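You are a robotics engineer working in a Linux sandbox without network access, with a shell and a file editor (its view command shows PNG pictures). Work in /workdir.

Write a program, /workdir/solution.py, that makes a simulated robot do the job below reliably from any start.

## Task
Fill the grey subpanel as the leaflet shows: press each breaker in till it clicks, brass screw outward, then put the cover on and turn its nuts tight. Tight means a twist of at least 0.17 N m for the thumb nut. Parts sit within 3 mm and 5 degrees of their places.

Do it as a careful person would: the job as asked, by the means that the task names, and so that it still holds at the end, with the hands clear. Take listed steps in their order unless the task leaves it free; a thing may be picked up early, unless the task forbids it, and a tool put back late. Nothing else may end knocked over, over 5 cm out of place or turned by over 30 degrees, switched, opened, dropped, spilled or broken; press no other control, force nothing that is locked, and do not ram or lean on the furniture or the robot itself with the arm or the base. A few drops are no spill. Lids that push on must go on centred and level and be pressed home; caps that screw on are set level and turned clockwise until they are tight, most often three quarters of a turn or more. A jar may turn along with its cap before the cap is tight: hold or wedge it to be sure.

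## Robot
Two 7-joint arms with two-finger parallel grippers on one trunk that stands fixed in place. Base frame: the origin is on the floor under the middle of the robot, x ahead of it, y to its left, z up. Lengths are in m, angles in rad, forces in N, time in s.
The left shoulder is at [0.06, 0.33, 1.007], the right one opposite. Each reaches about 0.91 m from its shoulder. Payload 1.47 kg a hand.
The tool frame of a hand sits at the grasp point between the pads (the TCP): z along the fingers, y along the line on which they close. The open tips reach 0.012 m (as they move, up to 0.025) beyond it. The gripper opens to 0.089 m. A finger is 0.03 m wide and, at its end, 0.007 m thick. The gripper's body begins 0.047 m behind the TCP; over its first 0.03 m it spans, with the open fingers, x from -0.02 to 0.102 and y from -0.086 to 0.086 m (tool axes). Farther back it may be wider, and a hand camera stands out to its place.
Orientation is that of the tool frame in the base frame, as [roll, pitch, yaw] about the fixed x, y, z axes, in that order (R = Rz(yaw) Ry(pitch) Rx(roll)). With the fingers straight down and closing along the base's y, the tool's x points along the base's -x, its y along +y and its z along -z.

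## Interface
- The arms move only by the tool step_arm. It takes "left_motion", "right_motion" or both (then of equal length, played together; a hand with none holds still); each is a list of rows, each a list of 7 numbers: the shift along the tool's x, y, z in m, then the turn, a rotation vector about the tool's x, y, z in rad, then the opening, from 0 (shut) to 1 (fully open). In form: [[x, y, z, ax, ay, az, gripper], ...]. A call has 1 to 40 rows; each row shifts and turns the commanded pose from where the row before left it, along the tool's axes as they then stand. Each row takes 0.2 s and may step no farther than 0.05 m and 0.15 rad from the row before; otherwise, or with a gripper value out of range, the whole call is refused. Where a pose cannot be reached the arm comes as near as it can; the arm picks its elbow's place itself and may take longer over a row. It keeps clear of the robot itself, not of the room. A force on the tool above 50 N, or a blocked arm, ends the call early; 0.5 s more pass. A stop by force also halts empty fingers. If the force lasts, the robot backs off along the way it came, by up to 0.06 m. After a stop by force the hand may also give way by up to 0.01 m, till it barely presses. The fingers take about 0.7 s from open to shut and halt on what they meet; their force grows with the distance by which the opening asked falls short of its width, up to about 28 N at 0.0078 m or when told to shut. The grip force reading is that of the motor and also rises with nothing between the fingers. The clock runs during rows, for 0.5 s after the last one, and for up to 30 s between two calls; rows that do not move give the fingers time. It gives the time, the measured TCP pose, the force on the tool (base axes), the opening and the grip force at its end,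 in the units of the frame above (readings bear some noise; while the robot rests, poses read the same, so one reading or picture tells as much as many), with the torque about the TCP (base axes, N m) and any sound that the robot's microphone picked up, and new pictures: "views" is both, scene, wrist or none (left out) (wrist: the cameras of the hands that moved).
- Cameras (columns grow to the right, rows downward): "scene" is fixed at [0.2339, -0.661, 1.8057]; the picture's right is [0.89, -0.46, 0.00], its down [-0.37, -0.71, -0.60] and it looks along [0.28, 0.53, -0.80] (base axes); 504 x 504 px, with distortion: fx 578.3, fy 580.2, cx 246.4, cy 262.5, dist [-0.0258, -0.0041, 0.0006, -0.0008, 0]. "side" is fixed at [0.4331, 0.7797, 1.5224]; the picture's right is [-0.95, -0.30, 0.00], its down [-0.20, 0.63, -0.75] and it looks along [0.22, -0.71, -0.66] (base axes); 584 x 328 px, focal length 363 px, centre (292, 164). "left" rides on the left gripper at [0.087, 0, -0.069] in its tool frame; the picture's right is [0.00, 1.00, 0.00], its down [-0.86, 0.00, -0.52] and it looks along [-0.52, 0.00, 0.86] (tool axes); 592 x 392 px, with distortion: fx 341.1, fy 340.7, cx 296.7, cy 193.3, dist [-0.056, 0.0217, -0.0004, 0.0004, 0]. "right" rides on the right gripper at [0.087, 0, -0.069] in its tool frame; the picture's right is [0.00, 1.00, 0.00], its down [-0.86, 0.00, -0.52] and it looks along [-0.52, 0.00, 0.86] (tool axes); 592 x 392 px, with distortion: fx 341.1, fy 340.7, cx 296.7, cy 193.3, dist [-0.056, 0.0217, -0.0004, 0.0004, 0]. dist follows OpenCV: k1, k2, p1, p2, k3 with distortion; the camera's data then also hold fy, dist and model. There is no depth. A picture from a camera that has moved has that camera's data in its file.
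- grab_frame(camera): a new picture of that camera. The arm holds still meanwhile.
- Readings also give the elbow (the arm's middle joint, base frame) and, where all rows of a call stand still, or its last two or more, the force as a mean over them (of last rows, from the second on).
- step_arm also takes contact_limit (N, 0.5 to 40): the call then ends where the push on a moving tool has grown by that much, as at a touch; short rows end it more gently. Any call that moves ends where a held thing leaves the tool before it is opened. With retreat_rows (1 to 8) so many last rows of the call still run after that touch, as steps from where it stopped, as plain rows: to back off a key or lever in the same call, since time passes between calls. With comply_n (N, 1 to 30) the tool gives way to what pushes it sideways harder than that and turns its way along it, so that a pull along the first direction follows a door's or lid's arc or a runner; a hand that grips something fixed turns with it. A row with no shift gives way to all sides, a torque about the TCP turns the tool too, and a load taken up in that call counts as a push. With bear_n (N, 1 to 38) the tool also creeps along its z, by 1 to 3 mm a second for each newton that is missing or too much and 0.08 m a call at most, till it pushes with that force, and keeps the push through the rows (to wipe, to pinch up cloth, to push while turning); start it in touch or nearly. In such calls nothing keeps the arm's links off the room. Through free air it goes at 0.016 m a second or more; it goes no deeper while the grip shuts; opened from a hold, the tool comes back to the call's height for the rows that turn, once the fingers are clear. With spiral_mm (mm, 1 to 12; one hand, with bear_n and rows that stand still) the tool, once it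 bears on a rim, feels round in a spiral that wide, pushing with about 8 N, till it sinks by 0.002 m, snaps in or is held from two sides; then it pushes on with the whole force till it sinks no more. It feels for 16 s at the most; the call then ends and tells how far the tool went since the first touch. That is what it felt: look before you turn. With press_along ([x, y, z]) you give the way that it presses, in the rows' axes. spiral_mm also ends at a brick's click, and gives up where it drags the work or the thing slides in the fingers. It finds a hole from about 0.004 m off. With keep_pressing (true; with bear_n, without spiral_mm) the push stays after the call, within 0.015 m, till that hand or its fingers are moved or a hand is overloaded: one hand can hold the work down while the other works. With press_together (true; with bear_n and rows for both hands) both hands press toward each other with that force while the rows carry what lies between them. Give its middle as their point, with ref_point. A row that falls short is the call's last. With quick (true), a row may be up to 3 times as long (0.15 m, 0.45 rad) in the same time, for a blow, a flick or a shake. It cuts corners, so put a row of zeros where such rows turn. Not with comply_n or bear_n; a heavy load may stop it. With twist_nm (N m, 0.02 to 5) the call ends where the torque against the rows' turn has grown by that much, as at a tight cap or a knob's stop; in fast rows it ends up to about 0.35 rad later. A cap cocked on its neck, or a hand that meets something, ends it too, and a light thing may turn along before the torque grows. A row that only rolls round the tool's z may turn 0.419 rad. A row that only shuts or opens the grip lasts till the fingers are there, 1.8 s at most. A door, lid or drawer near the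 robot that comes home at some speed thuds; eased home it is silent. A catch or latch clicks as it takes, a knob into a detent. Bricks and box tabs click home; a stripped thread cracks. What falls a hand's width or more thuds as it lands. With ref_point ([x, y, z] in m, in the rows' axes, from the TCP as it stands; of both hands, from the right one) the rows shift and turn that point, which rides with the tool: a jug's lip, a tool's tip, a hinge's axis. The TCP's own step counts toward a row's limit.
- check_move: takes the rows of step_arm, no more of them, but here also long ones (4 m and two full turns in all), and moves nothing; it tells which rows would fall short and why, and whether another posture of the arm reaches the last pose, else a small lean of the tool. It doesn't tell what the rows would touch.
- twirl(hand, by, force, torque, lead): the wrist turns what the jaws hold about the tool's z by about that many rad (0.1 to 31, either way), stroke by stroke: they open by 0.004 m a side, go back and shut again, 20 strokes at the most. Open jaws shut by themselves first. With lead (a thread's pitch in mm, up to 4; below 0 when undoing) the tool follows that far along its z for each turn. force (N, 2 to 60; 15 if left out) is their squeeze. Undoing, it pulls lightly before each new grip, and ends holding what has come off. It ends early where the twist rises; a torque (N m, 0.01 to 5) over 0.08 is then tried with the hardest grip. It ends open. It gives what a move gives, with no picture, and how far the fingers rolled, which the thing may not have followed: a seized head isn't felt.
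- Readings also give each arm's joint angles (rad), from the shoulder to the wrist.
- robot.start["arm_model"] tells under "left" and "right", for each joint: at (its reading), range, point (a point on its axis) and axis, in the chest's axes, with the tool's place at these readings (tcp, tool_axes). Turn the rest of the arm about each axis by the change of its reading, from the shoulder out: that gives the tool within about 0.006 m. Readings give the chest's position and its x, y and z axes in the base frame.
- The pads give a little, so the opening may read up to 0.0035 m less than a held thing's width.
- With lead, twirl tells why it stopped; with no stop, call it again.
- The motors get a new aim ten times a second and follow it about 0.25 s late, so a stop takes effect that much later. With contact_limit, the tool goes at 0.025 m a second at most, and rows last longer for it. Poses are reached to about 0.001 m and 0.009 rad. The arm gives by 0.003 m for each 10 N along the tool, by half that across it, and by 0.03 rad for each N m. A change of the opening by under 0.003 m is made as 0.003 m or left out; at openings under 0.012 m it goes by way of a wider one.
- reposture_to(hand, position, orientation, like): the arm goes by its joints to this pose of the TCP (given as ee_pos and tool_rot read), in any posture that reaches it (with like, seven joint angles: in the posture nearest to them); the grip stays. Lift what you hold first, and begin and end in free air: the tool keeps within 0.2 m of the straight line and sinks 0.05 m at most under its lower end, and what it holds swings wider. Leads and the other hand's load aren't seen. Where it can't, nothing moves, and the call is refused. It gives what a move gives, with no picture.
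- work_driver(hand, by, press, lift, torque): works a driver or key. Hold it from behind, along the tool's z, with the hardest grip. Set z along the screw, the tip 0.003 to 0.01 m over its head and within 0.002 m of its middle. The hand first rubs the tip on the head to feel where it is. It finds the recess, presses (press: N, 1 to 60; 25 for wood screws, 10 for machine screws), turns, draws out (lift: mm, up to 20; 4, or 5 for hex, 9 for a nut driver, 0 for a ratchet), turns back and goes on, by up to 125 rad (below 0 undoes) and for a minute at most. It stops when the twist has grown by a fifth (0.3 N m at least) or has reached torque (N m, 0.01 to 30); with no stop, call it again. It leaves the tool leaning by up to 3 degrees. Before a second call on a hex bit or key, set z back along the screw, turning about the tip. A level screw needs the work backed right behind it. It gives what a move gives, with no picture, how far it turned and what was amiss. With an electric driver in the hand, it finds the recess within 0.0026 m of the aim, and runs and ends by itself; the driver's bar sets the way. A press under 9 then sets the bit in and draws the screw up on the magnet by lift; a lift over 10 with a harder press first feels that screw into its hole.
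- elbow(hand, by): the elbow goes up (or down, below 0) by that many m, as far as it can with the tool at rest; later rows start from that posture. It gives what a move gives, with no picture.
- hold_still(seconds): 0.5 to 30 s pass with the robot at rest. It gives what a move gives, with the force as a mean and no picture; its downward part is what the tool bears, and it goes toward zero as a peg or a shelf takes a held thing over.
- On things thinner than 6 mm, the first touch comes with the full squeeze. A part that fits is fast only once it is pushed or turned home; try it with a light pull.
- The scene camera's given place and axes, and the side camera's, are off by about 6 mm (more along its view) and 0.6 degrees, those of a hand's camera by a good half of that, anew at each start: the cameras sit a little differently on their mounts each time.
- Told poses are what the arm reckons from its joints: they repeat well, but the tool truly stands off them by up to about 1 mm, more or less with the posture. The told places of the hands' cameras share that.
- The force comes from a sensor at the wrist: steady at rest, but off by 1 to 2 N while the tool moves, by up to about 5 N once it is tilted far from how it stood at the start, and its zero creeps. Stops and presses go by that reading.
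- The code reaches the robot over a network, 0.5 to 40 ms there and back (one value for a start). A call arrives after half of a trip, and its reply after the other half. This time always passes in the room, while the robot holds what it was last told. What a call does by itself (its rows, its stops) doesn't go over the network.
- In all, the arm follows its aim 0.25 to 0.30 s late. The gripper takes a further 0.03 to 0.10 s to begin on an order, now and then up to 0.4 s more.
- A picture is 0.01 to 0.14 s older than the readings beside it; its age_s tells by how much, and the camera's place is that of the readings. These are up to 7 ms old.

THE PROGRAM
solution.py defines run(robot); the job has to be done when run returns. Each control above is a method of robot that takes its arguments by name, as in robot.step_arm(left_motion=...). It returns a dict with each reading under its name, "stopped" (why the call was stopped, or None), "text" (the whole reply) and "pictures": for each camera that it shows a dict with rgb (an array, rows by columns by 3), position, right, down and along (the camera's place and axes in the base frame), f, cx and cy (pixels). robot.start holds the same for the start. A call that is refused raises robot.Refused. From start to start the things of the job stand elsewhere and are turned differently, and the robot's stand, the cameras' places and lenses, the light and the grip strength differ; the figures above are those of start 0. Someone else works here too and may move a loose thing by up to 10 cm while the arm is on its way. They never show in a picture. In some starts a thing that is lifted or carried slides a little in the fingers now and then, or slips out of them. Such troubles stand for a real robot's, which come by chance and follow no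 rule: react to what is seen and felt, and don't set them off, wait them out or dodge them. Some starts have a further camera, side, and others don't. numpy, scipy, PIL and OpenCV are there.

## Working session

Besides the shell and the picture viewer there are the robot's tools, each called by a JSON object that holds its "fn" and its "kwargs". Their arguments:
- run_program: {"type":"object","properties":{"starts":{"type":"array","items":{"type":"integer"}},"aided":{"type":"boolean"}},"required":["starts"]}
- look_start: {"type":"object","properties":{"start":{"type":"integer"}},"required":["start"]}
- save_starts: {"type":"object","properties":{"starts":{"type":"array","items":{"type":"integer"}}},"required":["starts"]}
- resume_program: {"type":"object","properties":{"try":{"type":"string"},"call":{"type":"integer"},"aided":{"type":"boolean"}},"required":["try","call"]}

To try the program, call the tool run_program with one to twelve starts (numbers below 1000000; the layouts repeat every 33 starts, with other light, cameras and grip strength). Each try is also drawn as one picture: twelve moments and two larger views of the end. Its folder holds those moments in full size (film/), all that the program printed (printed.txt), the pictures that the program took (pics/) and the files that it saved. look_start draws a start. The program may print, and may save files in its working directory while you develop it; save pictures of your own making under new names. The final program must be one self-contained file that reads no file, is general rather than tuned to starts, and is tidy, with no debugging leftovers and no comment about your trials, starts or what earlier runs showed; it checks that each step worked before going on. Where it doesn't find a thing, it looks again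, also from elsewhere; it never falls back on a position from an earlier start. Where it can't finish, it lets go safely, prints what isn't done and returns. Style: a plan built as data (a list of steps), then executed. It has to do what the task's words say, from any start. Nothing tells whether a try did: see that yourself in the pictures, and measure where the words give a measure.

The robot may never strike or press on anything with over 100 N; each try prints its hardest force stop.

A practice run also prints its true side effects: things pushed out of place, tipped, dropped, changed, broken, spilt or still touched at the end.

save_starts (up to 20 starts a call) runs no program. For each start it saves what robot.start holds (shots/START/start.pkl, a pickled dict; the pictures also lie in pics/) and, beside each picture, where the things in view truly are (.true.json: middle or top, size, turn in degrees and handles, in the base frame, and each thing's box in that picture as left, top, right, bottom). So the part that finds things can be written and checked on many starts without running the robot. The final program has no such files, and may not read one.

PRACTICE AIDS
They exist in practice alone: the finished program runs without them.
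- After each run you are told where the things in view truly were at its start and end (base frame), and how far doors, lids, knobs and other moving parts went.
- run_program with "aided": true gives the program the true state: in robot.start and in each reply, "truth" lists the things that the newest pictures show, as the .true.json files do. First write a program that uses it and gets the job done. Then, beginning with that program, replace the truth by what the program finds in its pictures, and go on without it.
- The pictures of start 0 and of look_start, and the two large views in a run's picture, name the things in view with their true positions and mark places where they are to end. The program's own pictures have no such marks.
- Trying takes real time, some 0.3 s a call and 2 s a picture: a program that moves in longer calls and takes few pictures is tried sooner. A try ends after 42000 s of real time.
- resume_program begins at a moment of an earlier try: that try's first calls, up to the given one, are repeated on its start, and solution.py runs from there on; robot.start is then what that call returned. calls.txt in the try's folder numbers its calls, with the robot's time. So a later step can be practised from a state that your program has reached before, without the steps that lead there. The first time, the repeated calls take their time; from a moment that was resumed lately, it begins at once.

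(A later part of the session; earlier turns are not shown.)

```bash
cd /workdir && wc -l src/* && cat build.sh && cat src/a_geometry* && cat src/d_arm*
```

```text
  387 src/a_geometry.py
  306 src/b_vision.py
  223 src/c_scene.py
  253 src/d_arm.py
  296 src/e_planner.py
  447 src/f_job.py
 1912 total
#!/bin/bash
# usage: build.sh [dev files...]
cd /workdir; cat src/[a-z]_*.py "$@" > solution.py; python -m py_compile solution.py
"""Fill the subpanel as its leaflet shows, put the cover on and turn the thumb nuts tight.

Every thing is a few convex solids. The hand cameras are calibrated on the panel, things are found and
followed by fitting their edges to the pictures, and grasps are chosen by reach and clearance. The job is
the list PLAN; each step is carried out, checked and, if need be, put right before the next one begins.
"""
import copy
import itertools
from collections import Counter
from dataclasses import dataclass
from functools import cache, cached_property

import cv2
import numpy as np
from numpy.linalg import inv, norm
from scipy.spatial import ConvexHull
from scipy.spatial.transform import Rotation

MM = 0.001
X, Y, Z = np.eye(3)


# ---------------------------------------------------------------- poses (4 x 4, metres and degrees)

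def shift(*xyz):
    pose = np.eye(4)
    pose[:3, 3] = np.ravel(xyz)
    return pose


def spin(axis, degrees=1.0):
    pose = np.eye(4)
    pose[:3, :3] = Rotation.from_rotvec(np.radians(degrees) * np.asarray(axis)).as_matrix()
    return pose


def up(pose, height):
    return shift(0, 0, height) @ pose


def place(pose, points):
    """Points of a frame as seen from outside; a stack of poses gives a stack of them."""
    if pose.ndim > 2:
        return points @ pose[:, :3, :3].transpose(0, 2, 1) + pose[:, None, :3, 3]
    return np.asarray(points) @ pose[:3, :3].T + pose[:3, 3]


def nudge(pose, step, pivot):
    """Shift a pose by step[:3] and turn it about the pivot by step[3:] (radians)."""
    return shift(pivot + step[:3]) @ spin(np.degrees(step[3:])) @ shift(-pivot) @ pose


def offset(pose, goal, point=(0, 0, 0)):
    """The shift of a point and the turn (radians) that take a pose to the goal."""
    turn = Rotation.from_matrix(goal[:3, :3] @ pose[:3, :3].T).as_rotvec()
    return np.r_[place(goal, point) - place(pose, point), turn]


def close(pose, goal, distance, degrees, point=(0, 0, 0)):
    miss = offset(pose, goal, point)
    return norm(miss[:3]) < distance and norm(miss[3:]) < np.radians(degrees)


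def upward(tools):
    """The steepest direction between the pads of a tool pose, scaled to rise by one."""
    way = Z - tools[..., 2:3, 1] * tools[..., :3, 1]
    return way / way[..., 2:]


def drawn_back(tool, height):
    return shift(upward(tool) * height) @ tool


def tilt(poses):
    """The angle between the z axis and straight up."""
    return np.degrees(np.arccos(np.clip(poses[..., 2, 2], -1, 1)))


def grid(*axes):
    return np.array(list(itertools.product(*map(np.atleast_1d, axes))), float)


# ---------------------------------------------------------------- shapes (given in millimetres)

# Colour of a surface: mean and spread of log(red / green) and log(blue / green), less the fingers', and log(brightness).
TINTS = {
    "red": ((0.75, -0.05, 4.5), (0.27, 0.16, 1.5)),
    "blue": ((-0.32, 0.41, 4.5), (0.17, 0.17, 1.5)),
    "green": ((-0.46, -0.31, 4.4), (0.16, 0.16, 1.5)),
    "white": ((0.00, -0.025, 5.3), (0.08, 0.09, 0.65)),
    "black": ((0.00, 0.02, 4.05), (0.08, 0.10, 0.62)),
    "grey": ((-0.03, 0.045, 5.15), (0.08, 0.09, 0.6)),
    "brass": ((0.14, -0.67, 4.6), (0.17, 0.30, 1.3)),
    "copper": ((0.50, -0.42, 4.8), (0.17, 0.25, 1.0)),
    "orange": ((0.58, -0.52, 4.9), (0.25, 0.30, 1.2)),
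}
GAZES = Rotation.random(300, random_state=1).apply(Z)


def box(xs, ys, zs, bevel=0):
    """A box whose top edges may be bevelled."""
    if not bevel:
        return grid(xs, ys, zs)
    inset = np.array([bevel, -bevel])
    return np.vstack([grid(xs, ys, (zs[0], zs[1] - bevel)), grid(xs + inset, ys + inset, zs[1])])


def ring(x, y, radius, zs, sides=12):
    angles = np.arange(sides) * 2 * np.pi / sides
    return np.array([(x + radius * np.cos(a), y + radius * np.sin(a), z) for a in angles for z in np.atleast_1d(zs)])


def both(half):
    return np.array([-half, half])


class Shape:
    """Convex solids and flat marks on them, with sample points on their edges and probes of their colours."""

    def __init__(self, solids, marks=(), probes=(), step=3, round_=False):
        self.round = round_
        hulls = [ConvexHull(solid * MM) for solid in solids]
        faces = [np.unique(hull.equations.round(6), axis=0) for hull in hulls]
        self.planes = np.array([np.resize(f, (max(map(len, faces)), 4)) for f in faces])
        self.solids = [solid * MM for solid in solids]
        self.corners = np.vstack(self.solids)
        self.centre = (self.corners.min(0) + self.corners.max(0)) / 2
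        self.radius = norm(self.corners - self.centre, axis=1).max()

        lines = []
        for hull in hulls:
            for i, k in itertools.product(range(len(hull.simplices)), range(3)):
                j = hull.neighbors[i, k]
                normals = hull.equations[[i, j], :3]
                if j > i and normals[0] @ normals[1] < 0.995:
                    lines.append((*hull.points[np.delete(hull.simplices[i], k)], normals))
        for mark in marks:
            outline = mark[ConvexHull(mark[:, :2]).vertices] * MM
            lines += [(a, b, np.array([Z, -Z])) for a, b in zip(outline, np.roll(outline, 1, 0))]
        samples = []
        for a, b, normals in lines:
            length = norm(b - a)
            if length > 4 * MM or abs(b - a)[2] < 1e-6:
                count = max(1, round(length / (step * MM)))
                samples += [(a + (b - a) * (k + 0.5) / count, (b - a) / length, normals) for k in range(count)]
        points, tangents, normals = map(np.array, zip(*samples))
        seam = (normals[..., 2].max(1) > 0.99) & (self.depth(points + 0.3 * MM * (normals.sum(1) - 2 * Z)) > 0)
        real = (self.depth(points) < 0.1 * MM) & ~(seam & (np.abs(normals[..., 2]).min(1) < 0.01))
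        self.points, self.tangents, self.normals = points[real], tangents[real], normals[real]
        self.sharp = np.einsum("ij,ij->i", self.normals[:, 0], self.normals[:, 1]) < 0.8
        self.probes = np.vstack([np.zeros((0, 3))] + [p for _, p in probes]) * MM
        self.tints = np.array([list(TINTS).index(name) for name, p in probes for _ in p], int)

    def depth(self, points):
        """How deep each point lies in the shape; below zero outside."""
        return -(np.tensordot(points, self.planes[..., :3], (-1, -1)) + self.planes[..., 3]).max(-1).min(-1)

    def hides(self, points, eye):
        start = np.tensordot(points, self.planes[..., :3], (-1, -1)) + self.planes[..., 3] + 0.1 * MM
        slope = self.planes[..., :3] @ eye + self.planes[..., 3] + 0.1 * MM - start
        cut = -start / np.where(np.abs(slope) < 1e-12, 1e-12, slope)
        enter = np.where(slope < 0, cut, 0).max(-1).clip(min=0)
        leave = np.where(slope >= 0, cut, 1).min(-1).clip(max=1)
        return (enter < leave).any(-1)

    def shows(self, eye, which=slice(None)):
        """Which edge samples make an edge for an eye in the shape's own frame."""
        points = self.points[which]
        facing = np.einsum("ijk,ik->ij", self.normals[which], eye - points) > 0
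        return np.where(self.sharp[which], facing.any(1), facing[:, 0] != facing[:, 1]) & ~self.hides(points, eye)

    @cached_property
    def sketch(self):
        """A few edge samples and the probes, and which of them show along each of the GAZES."""
        eyes = self.centre + 0.25 * GAZES
        some = np.random.default_rng(0).permutation(len(self.points))[:int(120 + 1000 * self.radius)]
        shown = np.array([np.r_[self.shows(eye, some), ~self.hides(self.probes, eye)] for eye in eyes])
        points = np.vstack([self.points[some], self.probes]) - self.centre
        return points.astype(np.float32), self.tangents[some].astype(np.float32), shown


PITCH = 25.4
NOSE_TOP = 64.2
RIM = 62.5
PANEL_HALF = np.array([0.110, 0.135])
STUD_TOP = 76.7
STUDS = grid(both(95), both(120), 0)
COVER_THICK = 3
BATTENS = 0.014
LABEL = grid((-97, -75), both(55.1), COVER_THICK)
NUT_TOP = 15


def breaker_shape(tint, poles):
    """Origin under the middle, x toward the brass screw."""
    half = poles * PITCH / 2 - 0.25
    middles = (np.arange(poles) - (poles - 1) / 2) * PITCH
    across = both(half - 6)
    solids = [np.vstack([box((-22, 38), y + both(10.6), (2.4, 15)), grid((-19.6, 35.6), y + both(8.2), 0)])
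              for y in middles]
    solids += [box(both(38), both(half), (15, 50.8)),
               box(both(20), both(half - 0.25), (50.8, NOSE_TOP), 1.5),
               box((4.5, 11.5), both(half - 6.05), (65.3, 70.8), 1.3)]
    probes = [(tint, grid((-33, -25), across, 51)), (tint, grid((-17, 1, 16), across, NOSE_TOP)),
              (tint, grid((-30, -10, 10, 30), both(half), (22, 44))), (tint, grid(both(10), both(half), 57)),
              (tint, grid(both(38), across, (20, 46))), (tint, grid(-30, across, 15)),
              (tint, grid(-30 + both(2), middles, 51)),
              ("black", grid(8, across * (0.2 + 0.3 * poles), 70.8)), ("black", grid(8, both(half - 6.05), 67.5)),
              ("black", grid((-14, 8, 30), both(half - 1.85), 7)), ("black", grid((-14, 8, 30), across, 0)),
              ("brass", grid(30 + both(2), middles, 52))]
    return Shape(solids, [ring(30, y, 3.4, 52, 12) for y in middles], probes)


def panel_shape():
    """Origin under the middle, the cable gland on the +y wall."""
    slots = (np.arange(8) - 3.5) * PITCH
    solids = [box(both(110), both(135), (0, 3)), box(both(84), both(103.8), (0, 10)),
              box(both(15.1), both(102.9), (0, 22.6))]
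    for side in (-1, 1):
        xs = side * np.array([15, 79])
        for y in (np.arange(9) - 4) * PITCH:
            solids.append(np.vstack([grid(xs, y + both(1.76), (0, 18.5)), grid(xs, y, 22.6)]))
        solids += [box(side * np.array([78, 84.1]), both(103.9), (0, 21)),
                   box(side * np.array([107, 110]), both(135), (0, RIM)),
                   box(both(109.7), side * np.array([132, 135]), (0, RIM))]
    for x, y, _ in STUDS:
        solids += [box(np.sign(x) * np.array([83, 109]), np.sign(y) * np.array([108, 134]), (RIM - 3, RIM)),
                   ring(x, y, 3, (RIM, STUD_TOP))]
    solids.append(ring(0, 35, 16, (135, 156))[:, [0, 2, 1]])
    probes = [("copper", grid(both(8), slots, 22.6)), ("black", grid(0, slots[1:] - PITCH / 2, 22.6)),
              ("orange", grid((-5, 0, 5), (144, 147, 150, 153), 51)), ("grey", grid(both(87), both(112), RIM))]
    return Shape(solids, [grid(both(15.1), y + both(6.4), 22.6) for y in slots], probes, step=6)


def cover_shape():
    """Origin under the middle of the plate, the yellow label at -x."""
    plate = (0, COVER_THICK)
    solids = [box(both(18.3), both(135), plate), box(both(6), both(42), (15.4, 27), 1.5)]
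    for side in (-1, 1):
        solids += [box(side * np.array([60.3, 110]), both(135), plate),
                   box(both(110), side * np.array([102.2, 135]), plate),
                   box(both(5), side * np.array([30, 40]), (COVER_THICK, 16))]
    marks = [ring(x, y, 4.1, COVER_THICK) for x, y, _ in STUDS] + [LABEL]
    probes = [("grey", grid((-103, -68, -13, 13, 68, 103), (-110, -70, 70, 110), COVER_THICK)),
              ("grey", grid((70, 85, 100), (-40, 0, 40), COVER_THICK)), ("black", grid(0, (-30, -10, 10, 30), 27)),
              ("brass", grid((-94, -78), np.linspace(-50, 50, 6), COVER_THICK))]
    return Shape(solids, marks, probes, step=5)


def nut_shape():
    """Origin under the middle; a knurled wheel on a collar."""
    probes = [("brass", ring(0, 0, 8, (5, NUT_TOP), 6)), ("brass", ring(0, 0, 10.5, 10, 6)),
              ("brass", ring(0, 0, 5.2, 0, 3)), ("brass", ring(0, 0, 7, 2.5, 6))]
    solids = [ring(0, 0, 10.55, (5, NUT_TOP), 24), ring(0, 0, 7, (0, 5), 24)]
    return Shape(solids, [ring(0, 0, 3.8, 0), ring(0, 0, 3.3, NUT_TOP)], probes, round_=True)


def rest_shape():
    """The battens that the cover lies on; origin as the cover's."""
    zs = (-BATTENS / MM, 0)
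    return Shape([box(both(8), both(73), zs)] + [box(both(100), y + both(8), zs) for y in both(81)], step=50)


def stand_shape():
    """The space that the leaflet's stand takes up behind the panel; origin as the panel's."""
    return Shape([np.vstack([grid(x, (-210, 250), (0, top)) for x, top in ((180, 40), (345, 350))])], step=50)


def pads_shape():
    """The finger tips, fully open, in the tool's frame."""
    return Shape([box((-14.3, 15.7), side * np.array([44.4, 51.4]), (-18, 11)) for side in (-1, 1)], step=1.5)


POLES = {"main": 2, "double": 2, "red": 1, "blue": 1, "white": 1}
SHAPES = {kind: breaker_shape({"main": "black", "double": "green"}.get(kind, kind), poles)
          for kind, poles in POLES.items()}
SHAPES.update(panel=panel_shape(), cover=cover_shape(), nut=nut_shape(),
              rest=rest_shape(), stand=stand_shape(), pads=pads_shape())
UPRIGHT = np.eye(4)
TOPPLED = {kind: [spin(X, 90), spin(X, -90), spin(Y, 90), spin(Y, -90), spin(Y, 195)] for kind in POLES}
TOPPLED.update(nut=[spin(X, 55), spin(X, 90), spin(X, 180)], cover=[])


@dataclass(eq=False)
class Thing:
    kind: str
    pose: np.ndarray
    fitted: bool = False
    held: bool = False

    @property
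    def shape(self):
        return SHAPES[self.kind]

    @property
    def centre(self):
        return place(self.pose, self.shape.centre)

    @property
    def points(self):
        return place(self.pose, self.shape.points)

    def depth(self, points):
        return self.shape.depth(place(inv(self.pose), points))


class Terrain:
    """The height of the bench and of what stands on it, on a millimetre grid, once all is moved by tipping."""
    CORNER, CELLS = np.array([0.25, -0.75]), np.array([800, 1500])

    def __init__(self, level, things, tipping=UPRIGHT):
        self.level = level
        x, y = (corner + np.arange(count, dtype=np.float32) * MM for corner, count in zip(self.CORNER, self.CELLS))
        a, b, c, d = inv(tipping)[2]
        self.tops = {0: np.float32(np.add.outer(level - d - a * x, -b * y) / c)}
        for thing in things:
            pose = tipping @ thing.pose
            for solid, planes in zip(thing.shape.solids, thing.shape.planes):
                cells = np.array(self.cells(place(pose, solid)))
                patch = tuple(slice(low, high + 1) for low, high in zip(cells.min(1), cells.max(1)))
                x, y = np.mgrid[patch][..., None] * MM + self.CORNER[:, None, None, None]
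                a, b, c, d = (planes @ inv(pose)).T
                c = np.where(np.abs(c) < 1e-9, 1e-9, c)
                z = -(a * x + b * y + d) / c
                top, bottom = z[..., c > 0].min(-1), z[..., c < 0].max(-1)
                self.tops[0][patch] = np.maximum(self.tops[0][patch], np.where(top >= bottom, top, 0))

    def cells(self, points):
        return tuple(((points[..., k] - self.CORNER[k]) / MM + 0.5).astype(int).clip(0, self.CELLS[k] - 1)
                     for k in range(2))

    def height(self, points, berth):
        """The greatest height within so many millimetres of each point."""
        if berth not in self.tops:
            disc = cv2.getStructuringElement(cv2.MORPH_ELLIPSE, (2 * berth + 1,) * 2)
            self.tops[berth] = cv2.dilate(self.tops[0], disc)
        return self.tops[berth][self.cells(points)]

    def bare(self, points, berth):
        return self.height(points, berth) < self.level + MM

    def room(self, tools, openings):
        """How far the hand could come straight down from each of these poses."""
        room = np.zeros(len(tools))
        millimetres = np.rint(np.broadcast_to(openings, len(tools)) / MM).astype(int)
        for opening in np.unique(millimetres):
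            which = millimetres == opening
            tips, rest = (place(tools[which], points) for points in hand_points(opening))
            room[which] = np.minimum((tips[..., 2] - self.height(tips, 1)).min(1),
                                     (rest[..., 2] - self.height(rest, 7)).min(1) - 3 * MM)
        return room


# ---------------------------------------------------------------- the gripper

FULLY_OPEN = 0.0888
CAMERA = np.array([0.087, 0, -0.069])
GAZE_LEAN = 31
GAZE = place(spin(Y, -GAZE_LEAN), Z)
DOWN = spin(X, 180)
PAD_HALF = 0.015


def tip(width):
    """How far the finger tips reach beyond the TCP at an opening."""
    return 0.025 - 0.013 * (max(width - 0.014, 0) / 0.075) ** 2.3


def finger_boxes(width):
    """Pad, backing, knuckle and link of both fingers, as ranges along the tool's axes."""
    parts = [(15, (0, 7), (0, 42)), (9, (0, 13), (9, 50)), (12, (3, 22), (37, 70)), (12, (8, 45), (52, 72))]
    return [(both(half) * MM, side * (width / 2 + np.array(out) * MM), tip(width) - np.array(back) * MM)
            for side in (-1, 1) for half, out, back in parts]


@cache
def hand_points(millimetres):
    """Points on the finger tips, and on the rest of the hand with its camera and wrist, at an opening."""
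    def skin(boxes, step):
        clouds = [grid(*(np.linspace(a, b, int(abs(b - a) / step) + 2) for a, b in ranges)) for ranges in boxes]
        return np.vstack([c[((c == c.min(0)) | (c == c.max(0))).any(1)] for c in clouds])

    boxes = finger_boxes(millimetres * MM)
    body = skin([((-0.02, 0.102), both(0.086), (-0.047, -0.077))], 0.014)
    wrist = ring(0, 0, 55, np.arange(-260, -76, 26), 18) * MM
    stroke = tip((millimetres - 9) * MM) - tip(millimetres * MM)
    return skin(boxes[0:2] + boxes[4:6], 0.004) + stroke * Z, np.vstack([skin(boxes[2:4] + boxes[6:8], 0.01), body, wrist])
# ---------------------------------------------------------------- the arms

HEADROOM = 0.1
EASY_POSTURE = np.array([19, -17, -29, 124, -9, 72, -5])


class Arm:
    """One arm. The robot takes only relative rows, so aim keeps track of where they have led."""

    def __init__(self, robot, name, scene):
        self.robot, self.name, self.scene = robot, name, scene
        self.side = 1 if name == "left" else -1
        self.shoulder = np.array([0.06, 0.33 * self.side, 1.007])
        self.park = leaning(0, 0)
        self.park[:3, 3] = 0.45, 0.42 * self.side, 1.02
        self.partner, self.parked = None, False
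        self.mount, self.middle = np.eye(4), np.eye(4)
        self.load = self.hold = self.load_width = None
        self.sounds = []
        self.read(robot.start)
        self.aim, self.opening = self.pose, self.width

    def read(self, reply):
        self.pose = shift(reply[self.name + "_ee_pos"])
        self.pose[:3, :3] = Rotation.from_euler("xyz", reply[self.name + "_tool_rot"]).as_matrix()
        self.pose = self.pose @ self.middle
        self.force = np.array(reply[self.name + "_wrist_force"])
        self.moment = np.array(reply[self.name + "_moment"])
        self.width = reply[self.name + "_grip_width"]
        self.joints = np.degrees(reply[self.name + "_joint angles"])
        self.stopped = reply.get("stopped")
        if self.stopped:
            self.aim = self.pose
        if reply.get("heard"):
            self.sounds.append(str(reply["heard"]))
        if self.load:
            self.load.pose = self.pose @ inv(self.hold)
            if self.load_width and (abs(self.width - self.load_width) > 4 * MM or "left the tool" in str(self.stopped)):
                self.load_width = None
                raise Setback(f"the {self.load.kind} slipped from the fingers")

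    def twist(self, point):
        """The torque against turning clockwise about the vertical through a point."""
        return (self.moment + np.cross(self.pose[:3, 3] - point, self.force))[2]

    def centre_on_pads(self, views):
        """From now on, reckon poses from the middle between the pads as the camera sees it."""
        trim = shift(0, np.median([off_centre(view) for view in views]), 0)
        self.middle, self.pose, self.aim = self.middle @ trim, self.pose @ trim, self.aim @ trim

    def take(self, thing, hold):
        self.load, self.hold, self.load_width = thing, hold, self.width
        thing.held = True

    def release(self):
        thing, self.load = self.load, None
        thing.held = False
        return thing

    # Reach

    def slack(self, poses):
        """How much farther the arm could stretch at these tool poses."""
        along = poses[..., :3, 2]
        wrist = poses[..., :3, 3] - 0.247 * along - self.shoulder
        return 0.649 - np.hypot((wrist * along).sum(-1), norm(np.cross(wrist, along), axis=-1) - 0.076)

    def winding(self, poses, near=0):
        """The bearing of the wrist from the shoulder, and the tool's turn about the vertical beyond it."""
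        wrist = poses[..., :3, 3] - 0.247 * poses[..., :3, 2] - self.shoulder
        bearing = np.degrees(np.arctan2(wrist[..., 1], wrist[..., 0]))
        turn = np.degrees(np.arctan2(poses[..., 1, 0] + poses[..., 0, 1], poses[..., 0, 0] - poses[..., 1, 1]))
        return bearing, near + (turn - bearing - near + 180) % 360 - 180

    def strain(self, poses):
        """How awkward these tool poses are for the arm; endless where it cannot come to them from above."""
        slack = np.minimum(self.slack(poses), self.slack(up(poses, 0.08)) + 0.004)
        winding, lean = np.abs(self.winding(poses)[1]), 180 - tilt(poses)
        poor_view = ((poses[..., 2, 0] - 0.4) / 0.3) ** 2
        across = ((0.02 - self.side * (poses[..., 1, 3] - 0.247 * poses[..., 1, 2])).clip(0) / 0.08) ** 2
        cost = ((0.035 - slack).clip(0) / 0.02) ** 3 + (lean / 46) ** 6 + (winding / 150) ** 4 + poor_view + across
        return np.where((slack > 0.004) & (slack < 0.36) & (winding < 160) & (lean < 58), cost, np.inf)

    def within_reach(self, pose, margin):
        outward = (pose[:3, 3] - 0.247 * pose[:3, 2] - self.shoulder) * [1, 1, 0]
        return shift(min(0, self.slack(pose) - margin) * outward / norm(outward)) @ pose

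    def aloft(self, pose):
        """The pose, raised if need be until the hand and its load pass over everything on the bench."""
        points = list(hand_points(round(self.width / MM)))
        if self.load:
            points.append(place(inv(self.hold), self.load.shape.corners))
        return up(pose, max(0, self.scene.level + HEADROOM - place(pose, np.vstack(points))[:, 2].min()))

    def path(self, start, goal, step, turn):
        """Poses from start to goal that turn the way the wrist allows and keep an upright load upright."""
        wound = abs(self.winding(start)[1]) > 162
        sweep = sum(self.winding(goal)) - sum(self.winding(start, self.joints[6] * self.side * wound))
        rest = np.degrees(offset(start, spin(Z, -sweep) @ goal)[3:])
        way = goal[:3, 3] - start[:3, 3]
        count = int(max(1, np.ceil(norm(way) / step), np.ceil((abs(sweep) + norm(rest)) / turn)))
        for part in np.arange(1, count) / count:
            pose = spin(Z, part * sweep) @ spin(rest, part) @ start
            pose[:3, 3] = start[:3, 3] + part * way
            yield self.within_reach(pose, min(0.01, self.slack(start), self.slack(goal)))
        yield goal

    def route(self, start, goal, step=0.03, turn=7.5):
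        """Poses that lead straight up from start, and over everything to a pose above the goal."""
        first, last = self.aloft(start), self.aloft(goal)
        return [*self.line(start, first, step), *map(self.aloft, self.path(first, last, step, turn))]

    @staticmethod
    def line(start, goal, step, turn=4):
        way = offset(start, goal)
        count = int(np.ceil(max(norm(way[:3]) / step, np.degrees(norm(way[3:])) / turn) - 1e-6))
        return [nudge(start, way * (k + 1) / count, start[:3, 3]) for k in range(count)]

    def rows(self, poses):
        told = [pose @ inv(self.middle) for pose in (self.aim, *poses)]
        steps = [offset(np.eye(4), inv(a) @ b) for a, b in itertools.pairwise(told)]
        return [[*map(float, step), float(min(1, self.opening / FULLY_OPEN))] for step in steps]

    def can_visit(self, *goals):
        """Whether the robot itself finds that the arm can come down on these poses in turn."""
        self.get_ready()
        poses = [self.aim]
        for goal in goals:
            poses += [*self.route(poses[-1], goal, step=0.2, turn=30), goal]
        try:
            reply = self.robot.check_move(**{self.name + "_motion": self.rows(poses[1:])})
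        except self.robot.Refused:
            return False
        return not reply.get(self.name + " hand would fall short")

    # Motion

    def step(self, poses, **options):
        try:
            reply = self.robot.step_arm(**{self.name + "_motion": self.rows(poses)}, **options)
        except self.robot.Refused as refusal:
            raise Setback(f"the {self.name} arm refused to move: {refusal}") from None
        self.aim = poses[-1]
        self.read(reply)
        return reply

    def follow(self, poses, still=0, **options):
        """Play one row for each pose. Gives the reason if the robot stopped early."""
        poses = [*poses, *[[self.aim, *poses][-1]] * still]
        self.stopped, self.parked = None, False
        while poses and not self.stopped:
            self.step(poses[:40], **options)
            poses = poses[40:]
        return self.stopped

    def move(self, goal, step=0.02, **options):
        return self.follow(self.line(self.aim, goal, step), **options)

    def touch(self, goal, limit, step=0.005):
        """Go toward the goal until the push on the tool has grown by limit. Tells whether it has."""
        return bool(self.move(goal, step, contact_limit=limit))

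    def grip(self, opening):
        self.opening = opening
        self.follow([], still=1)

    def settle(self, goal, within, points=np.zeros((1, 3))):
        """Trim the arm's landing error until these points of the tool are where the goal has them."""
        for attempt in range(7):
            if norm((place(goal, points) - place(self.pose, points)) * [1, 1, 0.3], axis=1).max() < within:
                break
            self.aim = nudge(goal, -offset(self.pose, goal) * (0.55 if attempt else 0.9), goal[:3, 3])
            if self.move(goal, step=0.01):
                return
        self.aim = goal

    def rise(self):
        self.move(self.aloft(self.aim))

    def fly(self, goal):
        if self.follow(self.route(self.aim, goal), still=1):
            raise Setback(f"the {self.name} arm was stopped: {self.stopped}")
        return close(self.pose, self.aim, 0.008, 4)

    def travel(self, goal, opening=None, exactly=True):
        """Go through free air to the goal, or to the lowest safe height above it."""
        self.get_ready()
        if opening is not None and opening != self.opening:
            self.rise()
            self.opening = opening
        if self.fly(goal):
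            return
        goal, self.aim = self.aim, self.pose
        if exactly and not (self.reposture(up(goal, 0.06)) and self.fly(goal)):
            self.aim = self.pose
            raise Setback(f"the {self.name} arm fell short")

    def reposture(self, goal):
        """Go by the joints to a pose, in an easy posture. Tells whether the arm got there."""
        turn = Rotation.from_matrix(goal[:3, :3]).as_euler("xyz").tolist()
        like = np.r_[EASY_POSTURE[:6], self.winding(goal)[1] * self.side]
        try:
            self.read(self.robot.reposture_to(hand=self.name, position=goal[:3, 3].tolist(), orientation=turn,
                                              like=np.radians(like).tolist()))
        except self.robot.Refused:
            return False
        self.aim = self.pose
        return close(self.pose, goal, 0.02, 6)

    def wound_up(self):
        return (np.abs(self.joints - EASY_POSTURE)[[0, 2, 4]] > (100, 70, 120)).any()

    def stand_by(self):
        """Wait out of the other arm's way, and unwind there if need be."""
        if not self.parked:
            wound_up, arrived = self.wound_up(), self.fly(self.park)
            self.aim = self.aim if arrived else self.pose
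            if not self.load and (wound_up or not arrived):
                self.reposture(self.park)
        self.parked = True

    def get_ready(self):
        self.partner.stand_by()
        if self.wound_up() and not self.load:
            self.stand_by()

    # Sight

    def look(self):
        """Stand still for a row, so that the picture and the readings belong together."""
        picture = self.step([self.aim], views="wrist")["pictures"][self.name]
        return View(picture, self.mount, self.pose, self.width, self.name)

    def look_at(self, point, turn, lean, distance):
        """Look at a point, from a heading that is counted outward from the line from the shoulder."""
        bearing = np.degrees(np.arctan2(*(point - self.shoulder)[1::-1]))
        pose = leaning(bearing + turn * self.side, lean)
        pose = shift(point - place(pose, CAMERA + distance * GAZE)) @ pose
        self.travel(self.within_reach(pose, 0.02), FULLY_OPEN, exactly=False)
        return self.look()


def leaning(turn, lean):
    """The tool pointing down, its camera side toward the heading turn and the wrist leaning back from that."""
    return spin(Z, turn) @ spin(Y, -lean) @ DOWN


def pinch(point, turn, lean, width):
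    """The tool pose that has the low corner of the pads at a point."""
    pose = leaning(turn, lean)
    return shift(np.array(point) - place(pose, [-PAD_HALF, 0, tip(width)])) @ pose
```

```bash
cd /workdir && cat src/e_planner*
```

```text
# ---------------------------------------------------------------- choosing grasps and places

GRASP = np.dtype([("hold", float, (4, 4)), ("width", float), ("opening", float), ("cost", float)])
MARGIN = 2 * MM
LET_GO = 6 * MM
BENCH_DROP = 0.012
NUT_OPENING = 0.035
PAD = grid(np.arange(-14.25, 15, 1.5), 0, np.arange(-41.25, 0, 1.5)) * MM


def grips(kind):
    """Where a kind may be gripped: points between the pads, closing axes, width, spare opening and penalty."""
    across, lengthwise, upended = [UPRIGHT], [spin(Z, 90)], [spin(X, 90)]
    if kind == "cover":
        return [([(0, 0, 24)], lengthwise, 12, 20, 0)]
    if kind == "nut":
        return [([(0, 0, 10)], [spin(Z, turn) for turn in range(0, 180, 10)], 22, 14, 0),
                ([(0, 0, 10)], [spin(Z, turn) @ shift(0.012, 0, 0) for turn in range(0, 360, 20)], 22, 14, 3)]
    width = POLES[kind] * PITCH - 0.5
    return [(grid((-5, 0, 5), 0, 57), across, width, 9, 0), (grid((-20, 0, 20), 0, 38), across, width, 9, 1),
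            ([(0, 0, 38)], lengthwise, 76, 10, 3), ([(0, 0, 60)], lengthwise, 40, 9, 3),
            ([(-11, 0, 32.1)], upended, NOSE_TOP, 10, 3), (grid((-2, 8, 18), 0, 72), across, width - 12.1, 9, 3)]


@cache
def all_grasps(kind):
    ways = []
    for points, axes, width, spare, penalty in grips(kind):
        for point, axis, turn, lean in itertools.product(points, axes, (0, 180), range(-180, 180, 5)):
            hold = shift(np.array(point) * MM) @ axis @ leaning(turn, lean) @ shift(0, 0, 0.012 - tip(width * MM))
            ways += [(hold, width * MM, (width + spare) * MM, penalty),
                     (hold, width * MM, (width + 0.55 * spare) * MM, penalty + 1)]
    return np.array(ways, GRASP)


def looseness(thing, way):
    """How poorly a grasp holds, by how much of the pads bears and how far that is from the thing's middle."""
    firm, costs = {"nut": 50, "cover": 250}.get(thing.kind, 450), []
    for side in (-1, 1):
        points = place(way["hold"], PAD + [0, side * (way["width"] / 2 - MM), tip(way["width"])])
        points = points[thing.shape.depth(points) > 0]
        if len(points) < 4:
            return np.inf
        lever = (thing.pose[:3, :3] @ (points.mean(0) - thing.shape.centre))[:2]
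        costs.append(np.sqrt(max(1, firm / (2.25 * len(points)))) * (1.5 + norm(lever) / 0.02) - 1.5)
    return max(costs)


def grasps(thing, scene):
    """The ways to take a thing as it lies, each as deep as its surroundings allow.

    Where the closing axis slopes, the hand comes in at that slope, so the clearance is found in a tipped frame.
    """
    ways = all_grasps(thing.kind)
    tools = thing.pose @ ways["hold"]
    from_above = (tools[:, 2, 2] < -0.5) & (np.abs(tools[:, 2, 1]) < 0.6)
    ways, tools = ways[from_above], tools[from_above]
    slopes = np.round(upward(tools) * 12) / 12
    for slope in np.unique(slopes, axis=0):
        which = (slopes == slope).all(1)
        axis = np.cross(slope, Z)
        tipping = nudge(UPRIGHT, np.r_[0, 0, 0, axis * np.arctan(norm(axis)) / max(norm(axis), 1e-9)], thing.centre)
        terrain = scene.terrain(tipping=tipping)
        for _ in range(3):
            short = MARGIN - terrain.room(tipping @ tools[which], ways["opening"][which])
            tools[which, :3, 3] += upward(tools[which]) * short.clip(min=0)[:, None] / norm(slope)
        ways["cost"][which] += np.where(short < MARGIN / 2, (norm(axis) / 0.35) ** 2, np.inf)
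    ways["hold"] = inv(thing.pose) @ tools
    ways = ways[scene.terrain(thing).room(tools, ways["width"]) > 0]
    return priced(ways, ways["cost"] + [looseness(thing, way) for way in ways])


@cache
def free_grasps(kind, attitude):
    """The grasps of a kind that lies alone in one of its attitudes (0 is upright)."""
    scene = Scene(Counter())
    scene.things = [Thing(kind, resting(kind, attitude, (0.7, 0), 0, scene.level))]
    return grasps(scene.things[0], scene)


def resting(kind, attitude, spot, turn, level):
    shape, pose = SHAPES[kind], spin(Z, turn) @ [UPRIGHT, *TOPPLED[kind]][attitude]
    middle = place(pose, shape.centre)
    return shift(spot[0] - middle[0], spot[1] - middle[1], level - place(pose, shape.corners)[:, 2].min()) @ pose


def alike(thing, pose, step):
    """The pose, and for a round thing also those that differ from it by turns of so many degrees about its axis."""
    return [pose @ spin(Z, turn) for turn in range(0, 360, step if thing.shape.round else 360)]


def landing(arm, ways, pose, terrain, drop=0, most=40):
    """The costs of these grasps with their thing at a pose. The fingers may let go up to drop above it."""
    tools = pose @ ways["hold"]
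    costs = np.where(np.abs(tools[:, 2, 1]) < 0.13, ways["cost"] + arm.strain(tools), np.inf)
    best = np.argsort(costs)[:min(most, np.isfinite(costs).sum())]
    short = (MARGIN / 2 - terrain.room(tools[best], ways["width"][best] + LET_GO)).clip(min=0)
    total = np.full(len(ways), np.inf)
    total[best] = np.where(short <= drop + MARGIN / 2, costs[best] + short / max(drop, MARGIN), np.inf)
    return total


def priced(ways, costs):
    ways = ways[np.isfinite(costs)]
    ways["cost"] = costs[np.isfinite(costs)]
    return ways


def cheapest(takes):
    return min(ways["cost"].min(initial=np.inf) for ways in takes.values())


@dataclass
class Hop:
    """One carry: which arm takes which thing how, and where to."""
    cost: float
    arm: Arm
    thing: Thing
    grasp: np.void
    goal: np.ndarray
    final: bool


class Planner:
    def __init__(self, scene, arms):
        self.scene, self.arms = scene, arms
        self.chance = np.random.default_rng(0)
        self.doubt = 0
        self.worktop = None

    def note_worktop(self):
        """Things may be set down among where they first stood."""
        self.worktop = ConvexHull(np.vstack([place(t.pose, t.shape.corners)[:, :2] for t in self.scene.things])).equations

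    def inset(self, points):
        """How far within the worktop each point lies."""
        return -(points[..., :2] @ self.worktop[:, :2].T + self.worktop[:, 2]).max(-1)

    def exposure(self, pose):
        """The cost of setting a thing down near the worktop's edge."""
        return max(0, 0.1 - self.inset(pose[:3, 3])) / 0.025

    def takes(self, thing, without=()):
        """For each arm, the ways it can take a thing. Doubt after setbacks makes it try other ways."""
        if thing.shape.round:
            thing.pose = thing.pose @ spin(Z, -np.degrees(np.arctan2(*thing.pose[2, :2])))
        scene = copy.copy(self.scene)
        scene.things = [thing, *(other for other in scene.others(thing) if other not in without)]
        ways = grasps(thing, scene)
        costs = ways["cost"] + self.doubt * self.chance.random(len(ways))
        return {arm: priced(ways, costs + arm.strain(thing.pose @ ways["hold"])) for arm in self.arms}

    def direct(self, thing, takes, seats, drop):
        terrain = self.scene.terrain(thing)
        for (arm, ways), seat in itertools.product(takes.items(), seats):
            costs = landing(arm, ways, seat, terrain, drop, most=400 // len(seats) + 20) + 10 * (tilt(thing.pose) > 45)
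            yield from (Hop(costs[k], arm, thing, ways[k], seat, True) for k in np.argsort(costs)[:3])

    def spots(self, thing, attitude, count):
        """Free places on the bench for a thing, with a wide berth as long as there are enough of those."""
        terrain, rest = self.scene.terrain(thing), self.scene.rest.pose
        places = BENCH[terrain.bare(BENCH, 20) & (self.inset(BENCH) > 0.01)]
        found = [rest] if thing.kind == "cover" and (thing.held or not close(thing.pose, rest, 0.005, 2)) else []
        for berth, spot in itertools.product((18, 6), self.chance.permutation(np.tile(places, (4, 1)))):
            pose = resting(thing.kind, attitude, spot, self.chance.uniform(0, 360), self.scene.level)
            points = place(pose, thing.shape.points[::5])
            if terrain.bare(points, berth).all() and self.inset(points).min() > -0.008:
                found.append(pose)
            if len(found) == count:
                break
        return found

    def staged(self, thing, takes, seats, drop, away_from=None):
        """Hops to the bench, rated also by how well the thing could go on from there to a seat or to its feet."""
        terrain = self.scene.terrain(thing)
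        upright = tilt(thing.pose) < 45
        for attitude in range(1 if upright else 1 + len(TOPPLED[thing.kind])):
            onward, ways = {}, free_grasps(thing.kind, attitude)
            for arm in self.arms:
                if attitude:
                    costs = ways["cost"] + 30 + (145 - tilt(ways["hold"])).clip(min=0) / 2
                else:
                    costs = np.min([ways["cost"] + np.inf] + [landing(arm, ways, seat, terrain, drop, 400)
                                                             for seat in seats[::4]], 0)
                onward[arm] = priced(ways, costs)
            for spot in self.spots(thing, attitude, 150 if attitude else 500):
                if away_from and norm(spot[:3, 3] - away_from.pose[:3, 3]) < 0.13:
                    continue
                later = min(landing(arm, onward[arm], spot, terrain, most=12).min(initial=np.inf if seats or attitude else 0)
                            for arm in self.arms)
                later += self.exposure(spot) + norm(spot[:3, 3] - thing.pose[:3, 3])
                for (arm, ways), goal in itertools.product(takes.items(), alike(thing, spot, 60 if attitude else 360)):
                    if len(ways) and np.isfinite(later):
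                        costs = landing(arm, ways, goal, terrain, BENCH_DROP, most=12)
                        yield Hop(costs.min() + later + 3, arm, thing, ways[costs.argmin()], goal, False)

    def next_hop(self, things, seats, drop):
        """Straight to a seat if that is easy, else by way of the bench, else a neighbour is set aside first."""
        takes = {thing: self.takes(thing) for thing in things}
        hop = self.first_feasible(h for t in things for h in self.direct(t, takes[t], seats, drop))
        if not hop or hop.cost > 6:
            easiest = sorted(things, key=lambda thing: cheapest(takes[thing]))
            hops = [h for t in easiest[:2] for h in self.staged(t, takes[t], seats, drop)]
            hop = self.first_feasible(hops + [hop] * bool(hop))
        return hop or self.making_room(things[0])

    def making_room(self, thing):
        """A hop that takes away a neighbour which keeps the hand from a thing, if there is one."""
        near = sorted((other for other in self.scene.loose() if other is not thing and other.kind != "cover"),
                      key=lambda other: norm(other.centre - thing.centre))[:5]
        for count in range(len(near) + 1):
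            if np.isfinite(cheapest(self.takes(thing, near[:count]))):
                return count and self.first_feasible(self.staged(near[count - 1], self.takes(near[count - 1]), [], 0, thing))
        return None

    def drags(self, thing):
        """Ways to draw a thing clear: the cost, the arm, the pose of its shut fingers on the thing's top, the shift."""
        whole, rest, points = self.scene.terrain(), self.scene.terrain(thing), thing.points
        spots = thing.centre + grid(*[np.linspace(-0.6, 0.6, 7) * thing.shape.radius] * 2, 0)
        spots[:, 2] = whole.height(spots, 1)
        rims = spots[:, None] + grid(both(0.003), both(0.003), 0)
        spots = spots[(whole.height(rims, 0) > np.maximum(spots[:, 2:] - 0.007, rest.height(rims, 0))).all(1)]
        hands = np.array([pinch(np.zeros(3), *angles, 0) for angles in grid(range(0, 360, 15), range(5, 58, 10))])
        tools = np.array([shift(spot) @ hands for spot in spots]).reshape(-1, 4, 4)
        base = np.repeat(norm((spots - thing.centre)[:, :2], axis=1) / 0.01, len(hands))
        base[whole.room(tools, 0) < -0.003] = np.inf
        for turn, length in grid(range(0, 360, 30), (0.02, 0.05)):
            way = place(spin(Z, turn), X) * length
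            sunk = [(rest.height(points + part * way, 0) > points[:, 2] + 0.003).mean() for part in (0, 0.3, 0.6, 1)]
            hemmed = (rest.height(points + way, 25) > points[:, 2].min() + 0.01).mean()
            later = 300 * (max(sunk) - sunk[0]) + 10 * hemmed + self.exposure(shift(way) @ thing.pose)
            for arm in self.arms:
                costs = later + base + (arm.strain(tools) + arm.strain(shift(way) @ tools)) / 4
                best = np.argsort(costs)[:min(200, np.isfinite(costs).sum())]
                free = np.all([rest.room(shift(part * way) @ tools[best], 0) > 0.002 for part in (0, 0.5, 1)], 0)
                yield from ((costs[k] + self.doubt * self.chance.random(), arm, tools[k], way) for k in best[free][:1])

    def drag(self, thing):
        """The arm, tool pose and shift of an easy drag after which the thing can best be taken."""
        def outlook(option):
            return option[0] + min(30, cheapest(self.takes(Thing(thing.kind, shift(option[3]) @ thing.pose), [thing])))

        for _, arm, tool, way in sorted(sorted(self.drags(thing), key=lambda option: option[0])[:10], key=outlook):
            if arm.can_visit(tool, shift(way) @ tool):
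                return arm, tool, way
        raise Setback(f"there is no way to take the {thing.kind}")

    @staticmethod
    def first_feasible(hops):
        for hop in sorted((hop for hop in hops if np.isfinite(hop.cost)), key=lambda hop: hop.cost)[:25]:
            if hop.arm.can_visit(hop.thing.pose @ hop.grasp["hold"], hop.goal @ hop.grasp["hold"]):
                return hop
        return None

    def resting_place(self, arm):
        """Where an arm can best set down what it holds."""
        thing, terrain = arm.load, self.scene.terrain(arm.load)
        way = np.array([(arm.hold, arm.width, arm.width, 0)], GRASP)
        options = [(landing(arm, way, goal, terrain, BENCH_DROP)[0] + 5 * bool(attitude) + self.exposure(spot), goal)
                   for attitude in range(1 + len(TOPPLED[thing.kind])) for spot in self.spots(thing, attitude, 200)
                   for goal in alike(thing, spot, 10 if attitude else 360)]
        cost, spot = min(options, key=lambda option: option[0], default=(np.inf, None))
        if np.isinf(cost):
            raise Setback(f"there is nowhere to set the {thing.kind} down")
        return spot

    def pressing(self, thing, arms):
        """The arm, and the pose of its shut fingers in a thing's frame, for pressing on it (beside a toggle)."""
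        places, top = ((0,), NUT_TOP) if thing.kind == "nut" else ((-2, -6, -10, -13), NOSE_TOP)
        ways = grid(places, range(0, 360, 10), range(12, 40, 3))
        holds = np.array([pinch((x * MM, 0, top * MM), turn, lean, 0) for x, turn, lean in ways])
        tools = thing.pose @ holds
        base = np.where(self.scene.terrain().room(tools, 0) > -0.3 * MM, np.abs(ways[:, 0]) / 6, np.inf)
        costs = np.array([base + arm.strain(tools) + np.abs(arm.winding(tools)[1]) / 90 for arm in arms])
        costs += np.arange(len(arms))[:, None] + self.doubt * self.chance.random(costs.shape)
        if np.isinf(costs.min()):
            raise Setback(f"the {thing.kind} is out of reach")
        which, way = np.unravel_index(costs.argmin(), costs.shape)
        return arms[which], holds[way]

    def strokes(self, nut, seat):
        """The arm, its hold on a nut, and the widest clockwise sweep of headings in which it can turn it."""
        terrain, options = self.scene.terrain(nut), []
        for arm, lean in itertools.product(self.arms, range(10, 40, 3)):
            hold = pinch((-0.0025 / np.tan(np.radians(lean)), 0, 0.003), 0, lean, 0.022)
            turns = np.arange(100, -101, -5) + arm.winding(seat @ hold)[0] - np.degrees(offset(UPRIGHT, seat)[5])
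            tools = np.array([seat @ spin(Z, turn) @ hold for turn in turns])
            fine = (arm.strain(tools) < 3) & (arm.slack(tools) > 0.015) & (terrain.room(tools, NUT_OPENING) > MM)
            for ok, run in itertools.groupby(zip(fine, turns), key=lambda pair: pair[0]):
                sweep = [turn for _, turn in run]
                options += [(len(sweep) - lean / 4, arm, hold, sweep)] * int(ok and len(sweep) > 6)
        if not options:
            raise Setback("the nut is out of reach")
        return max(options, key=lambda option: option[0])[1:]
```

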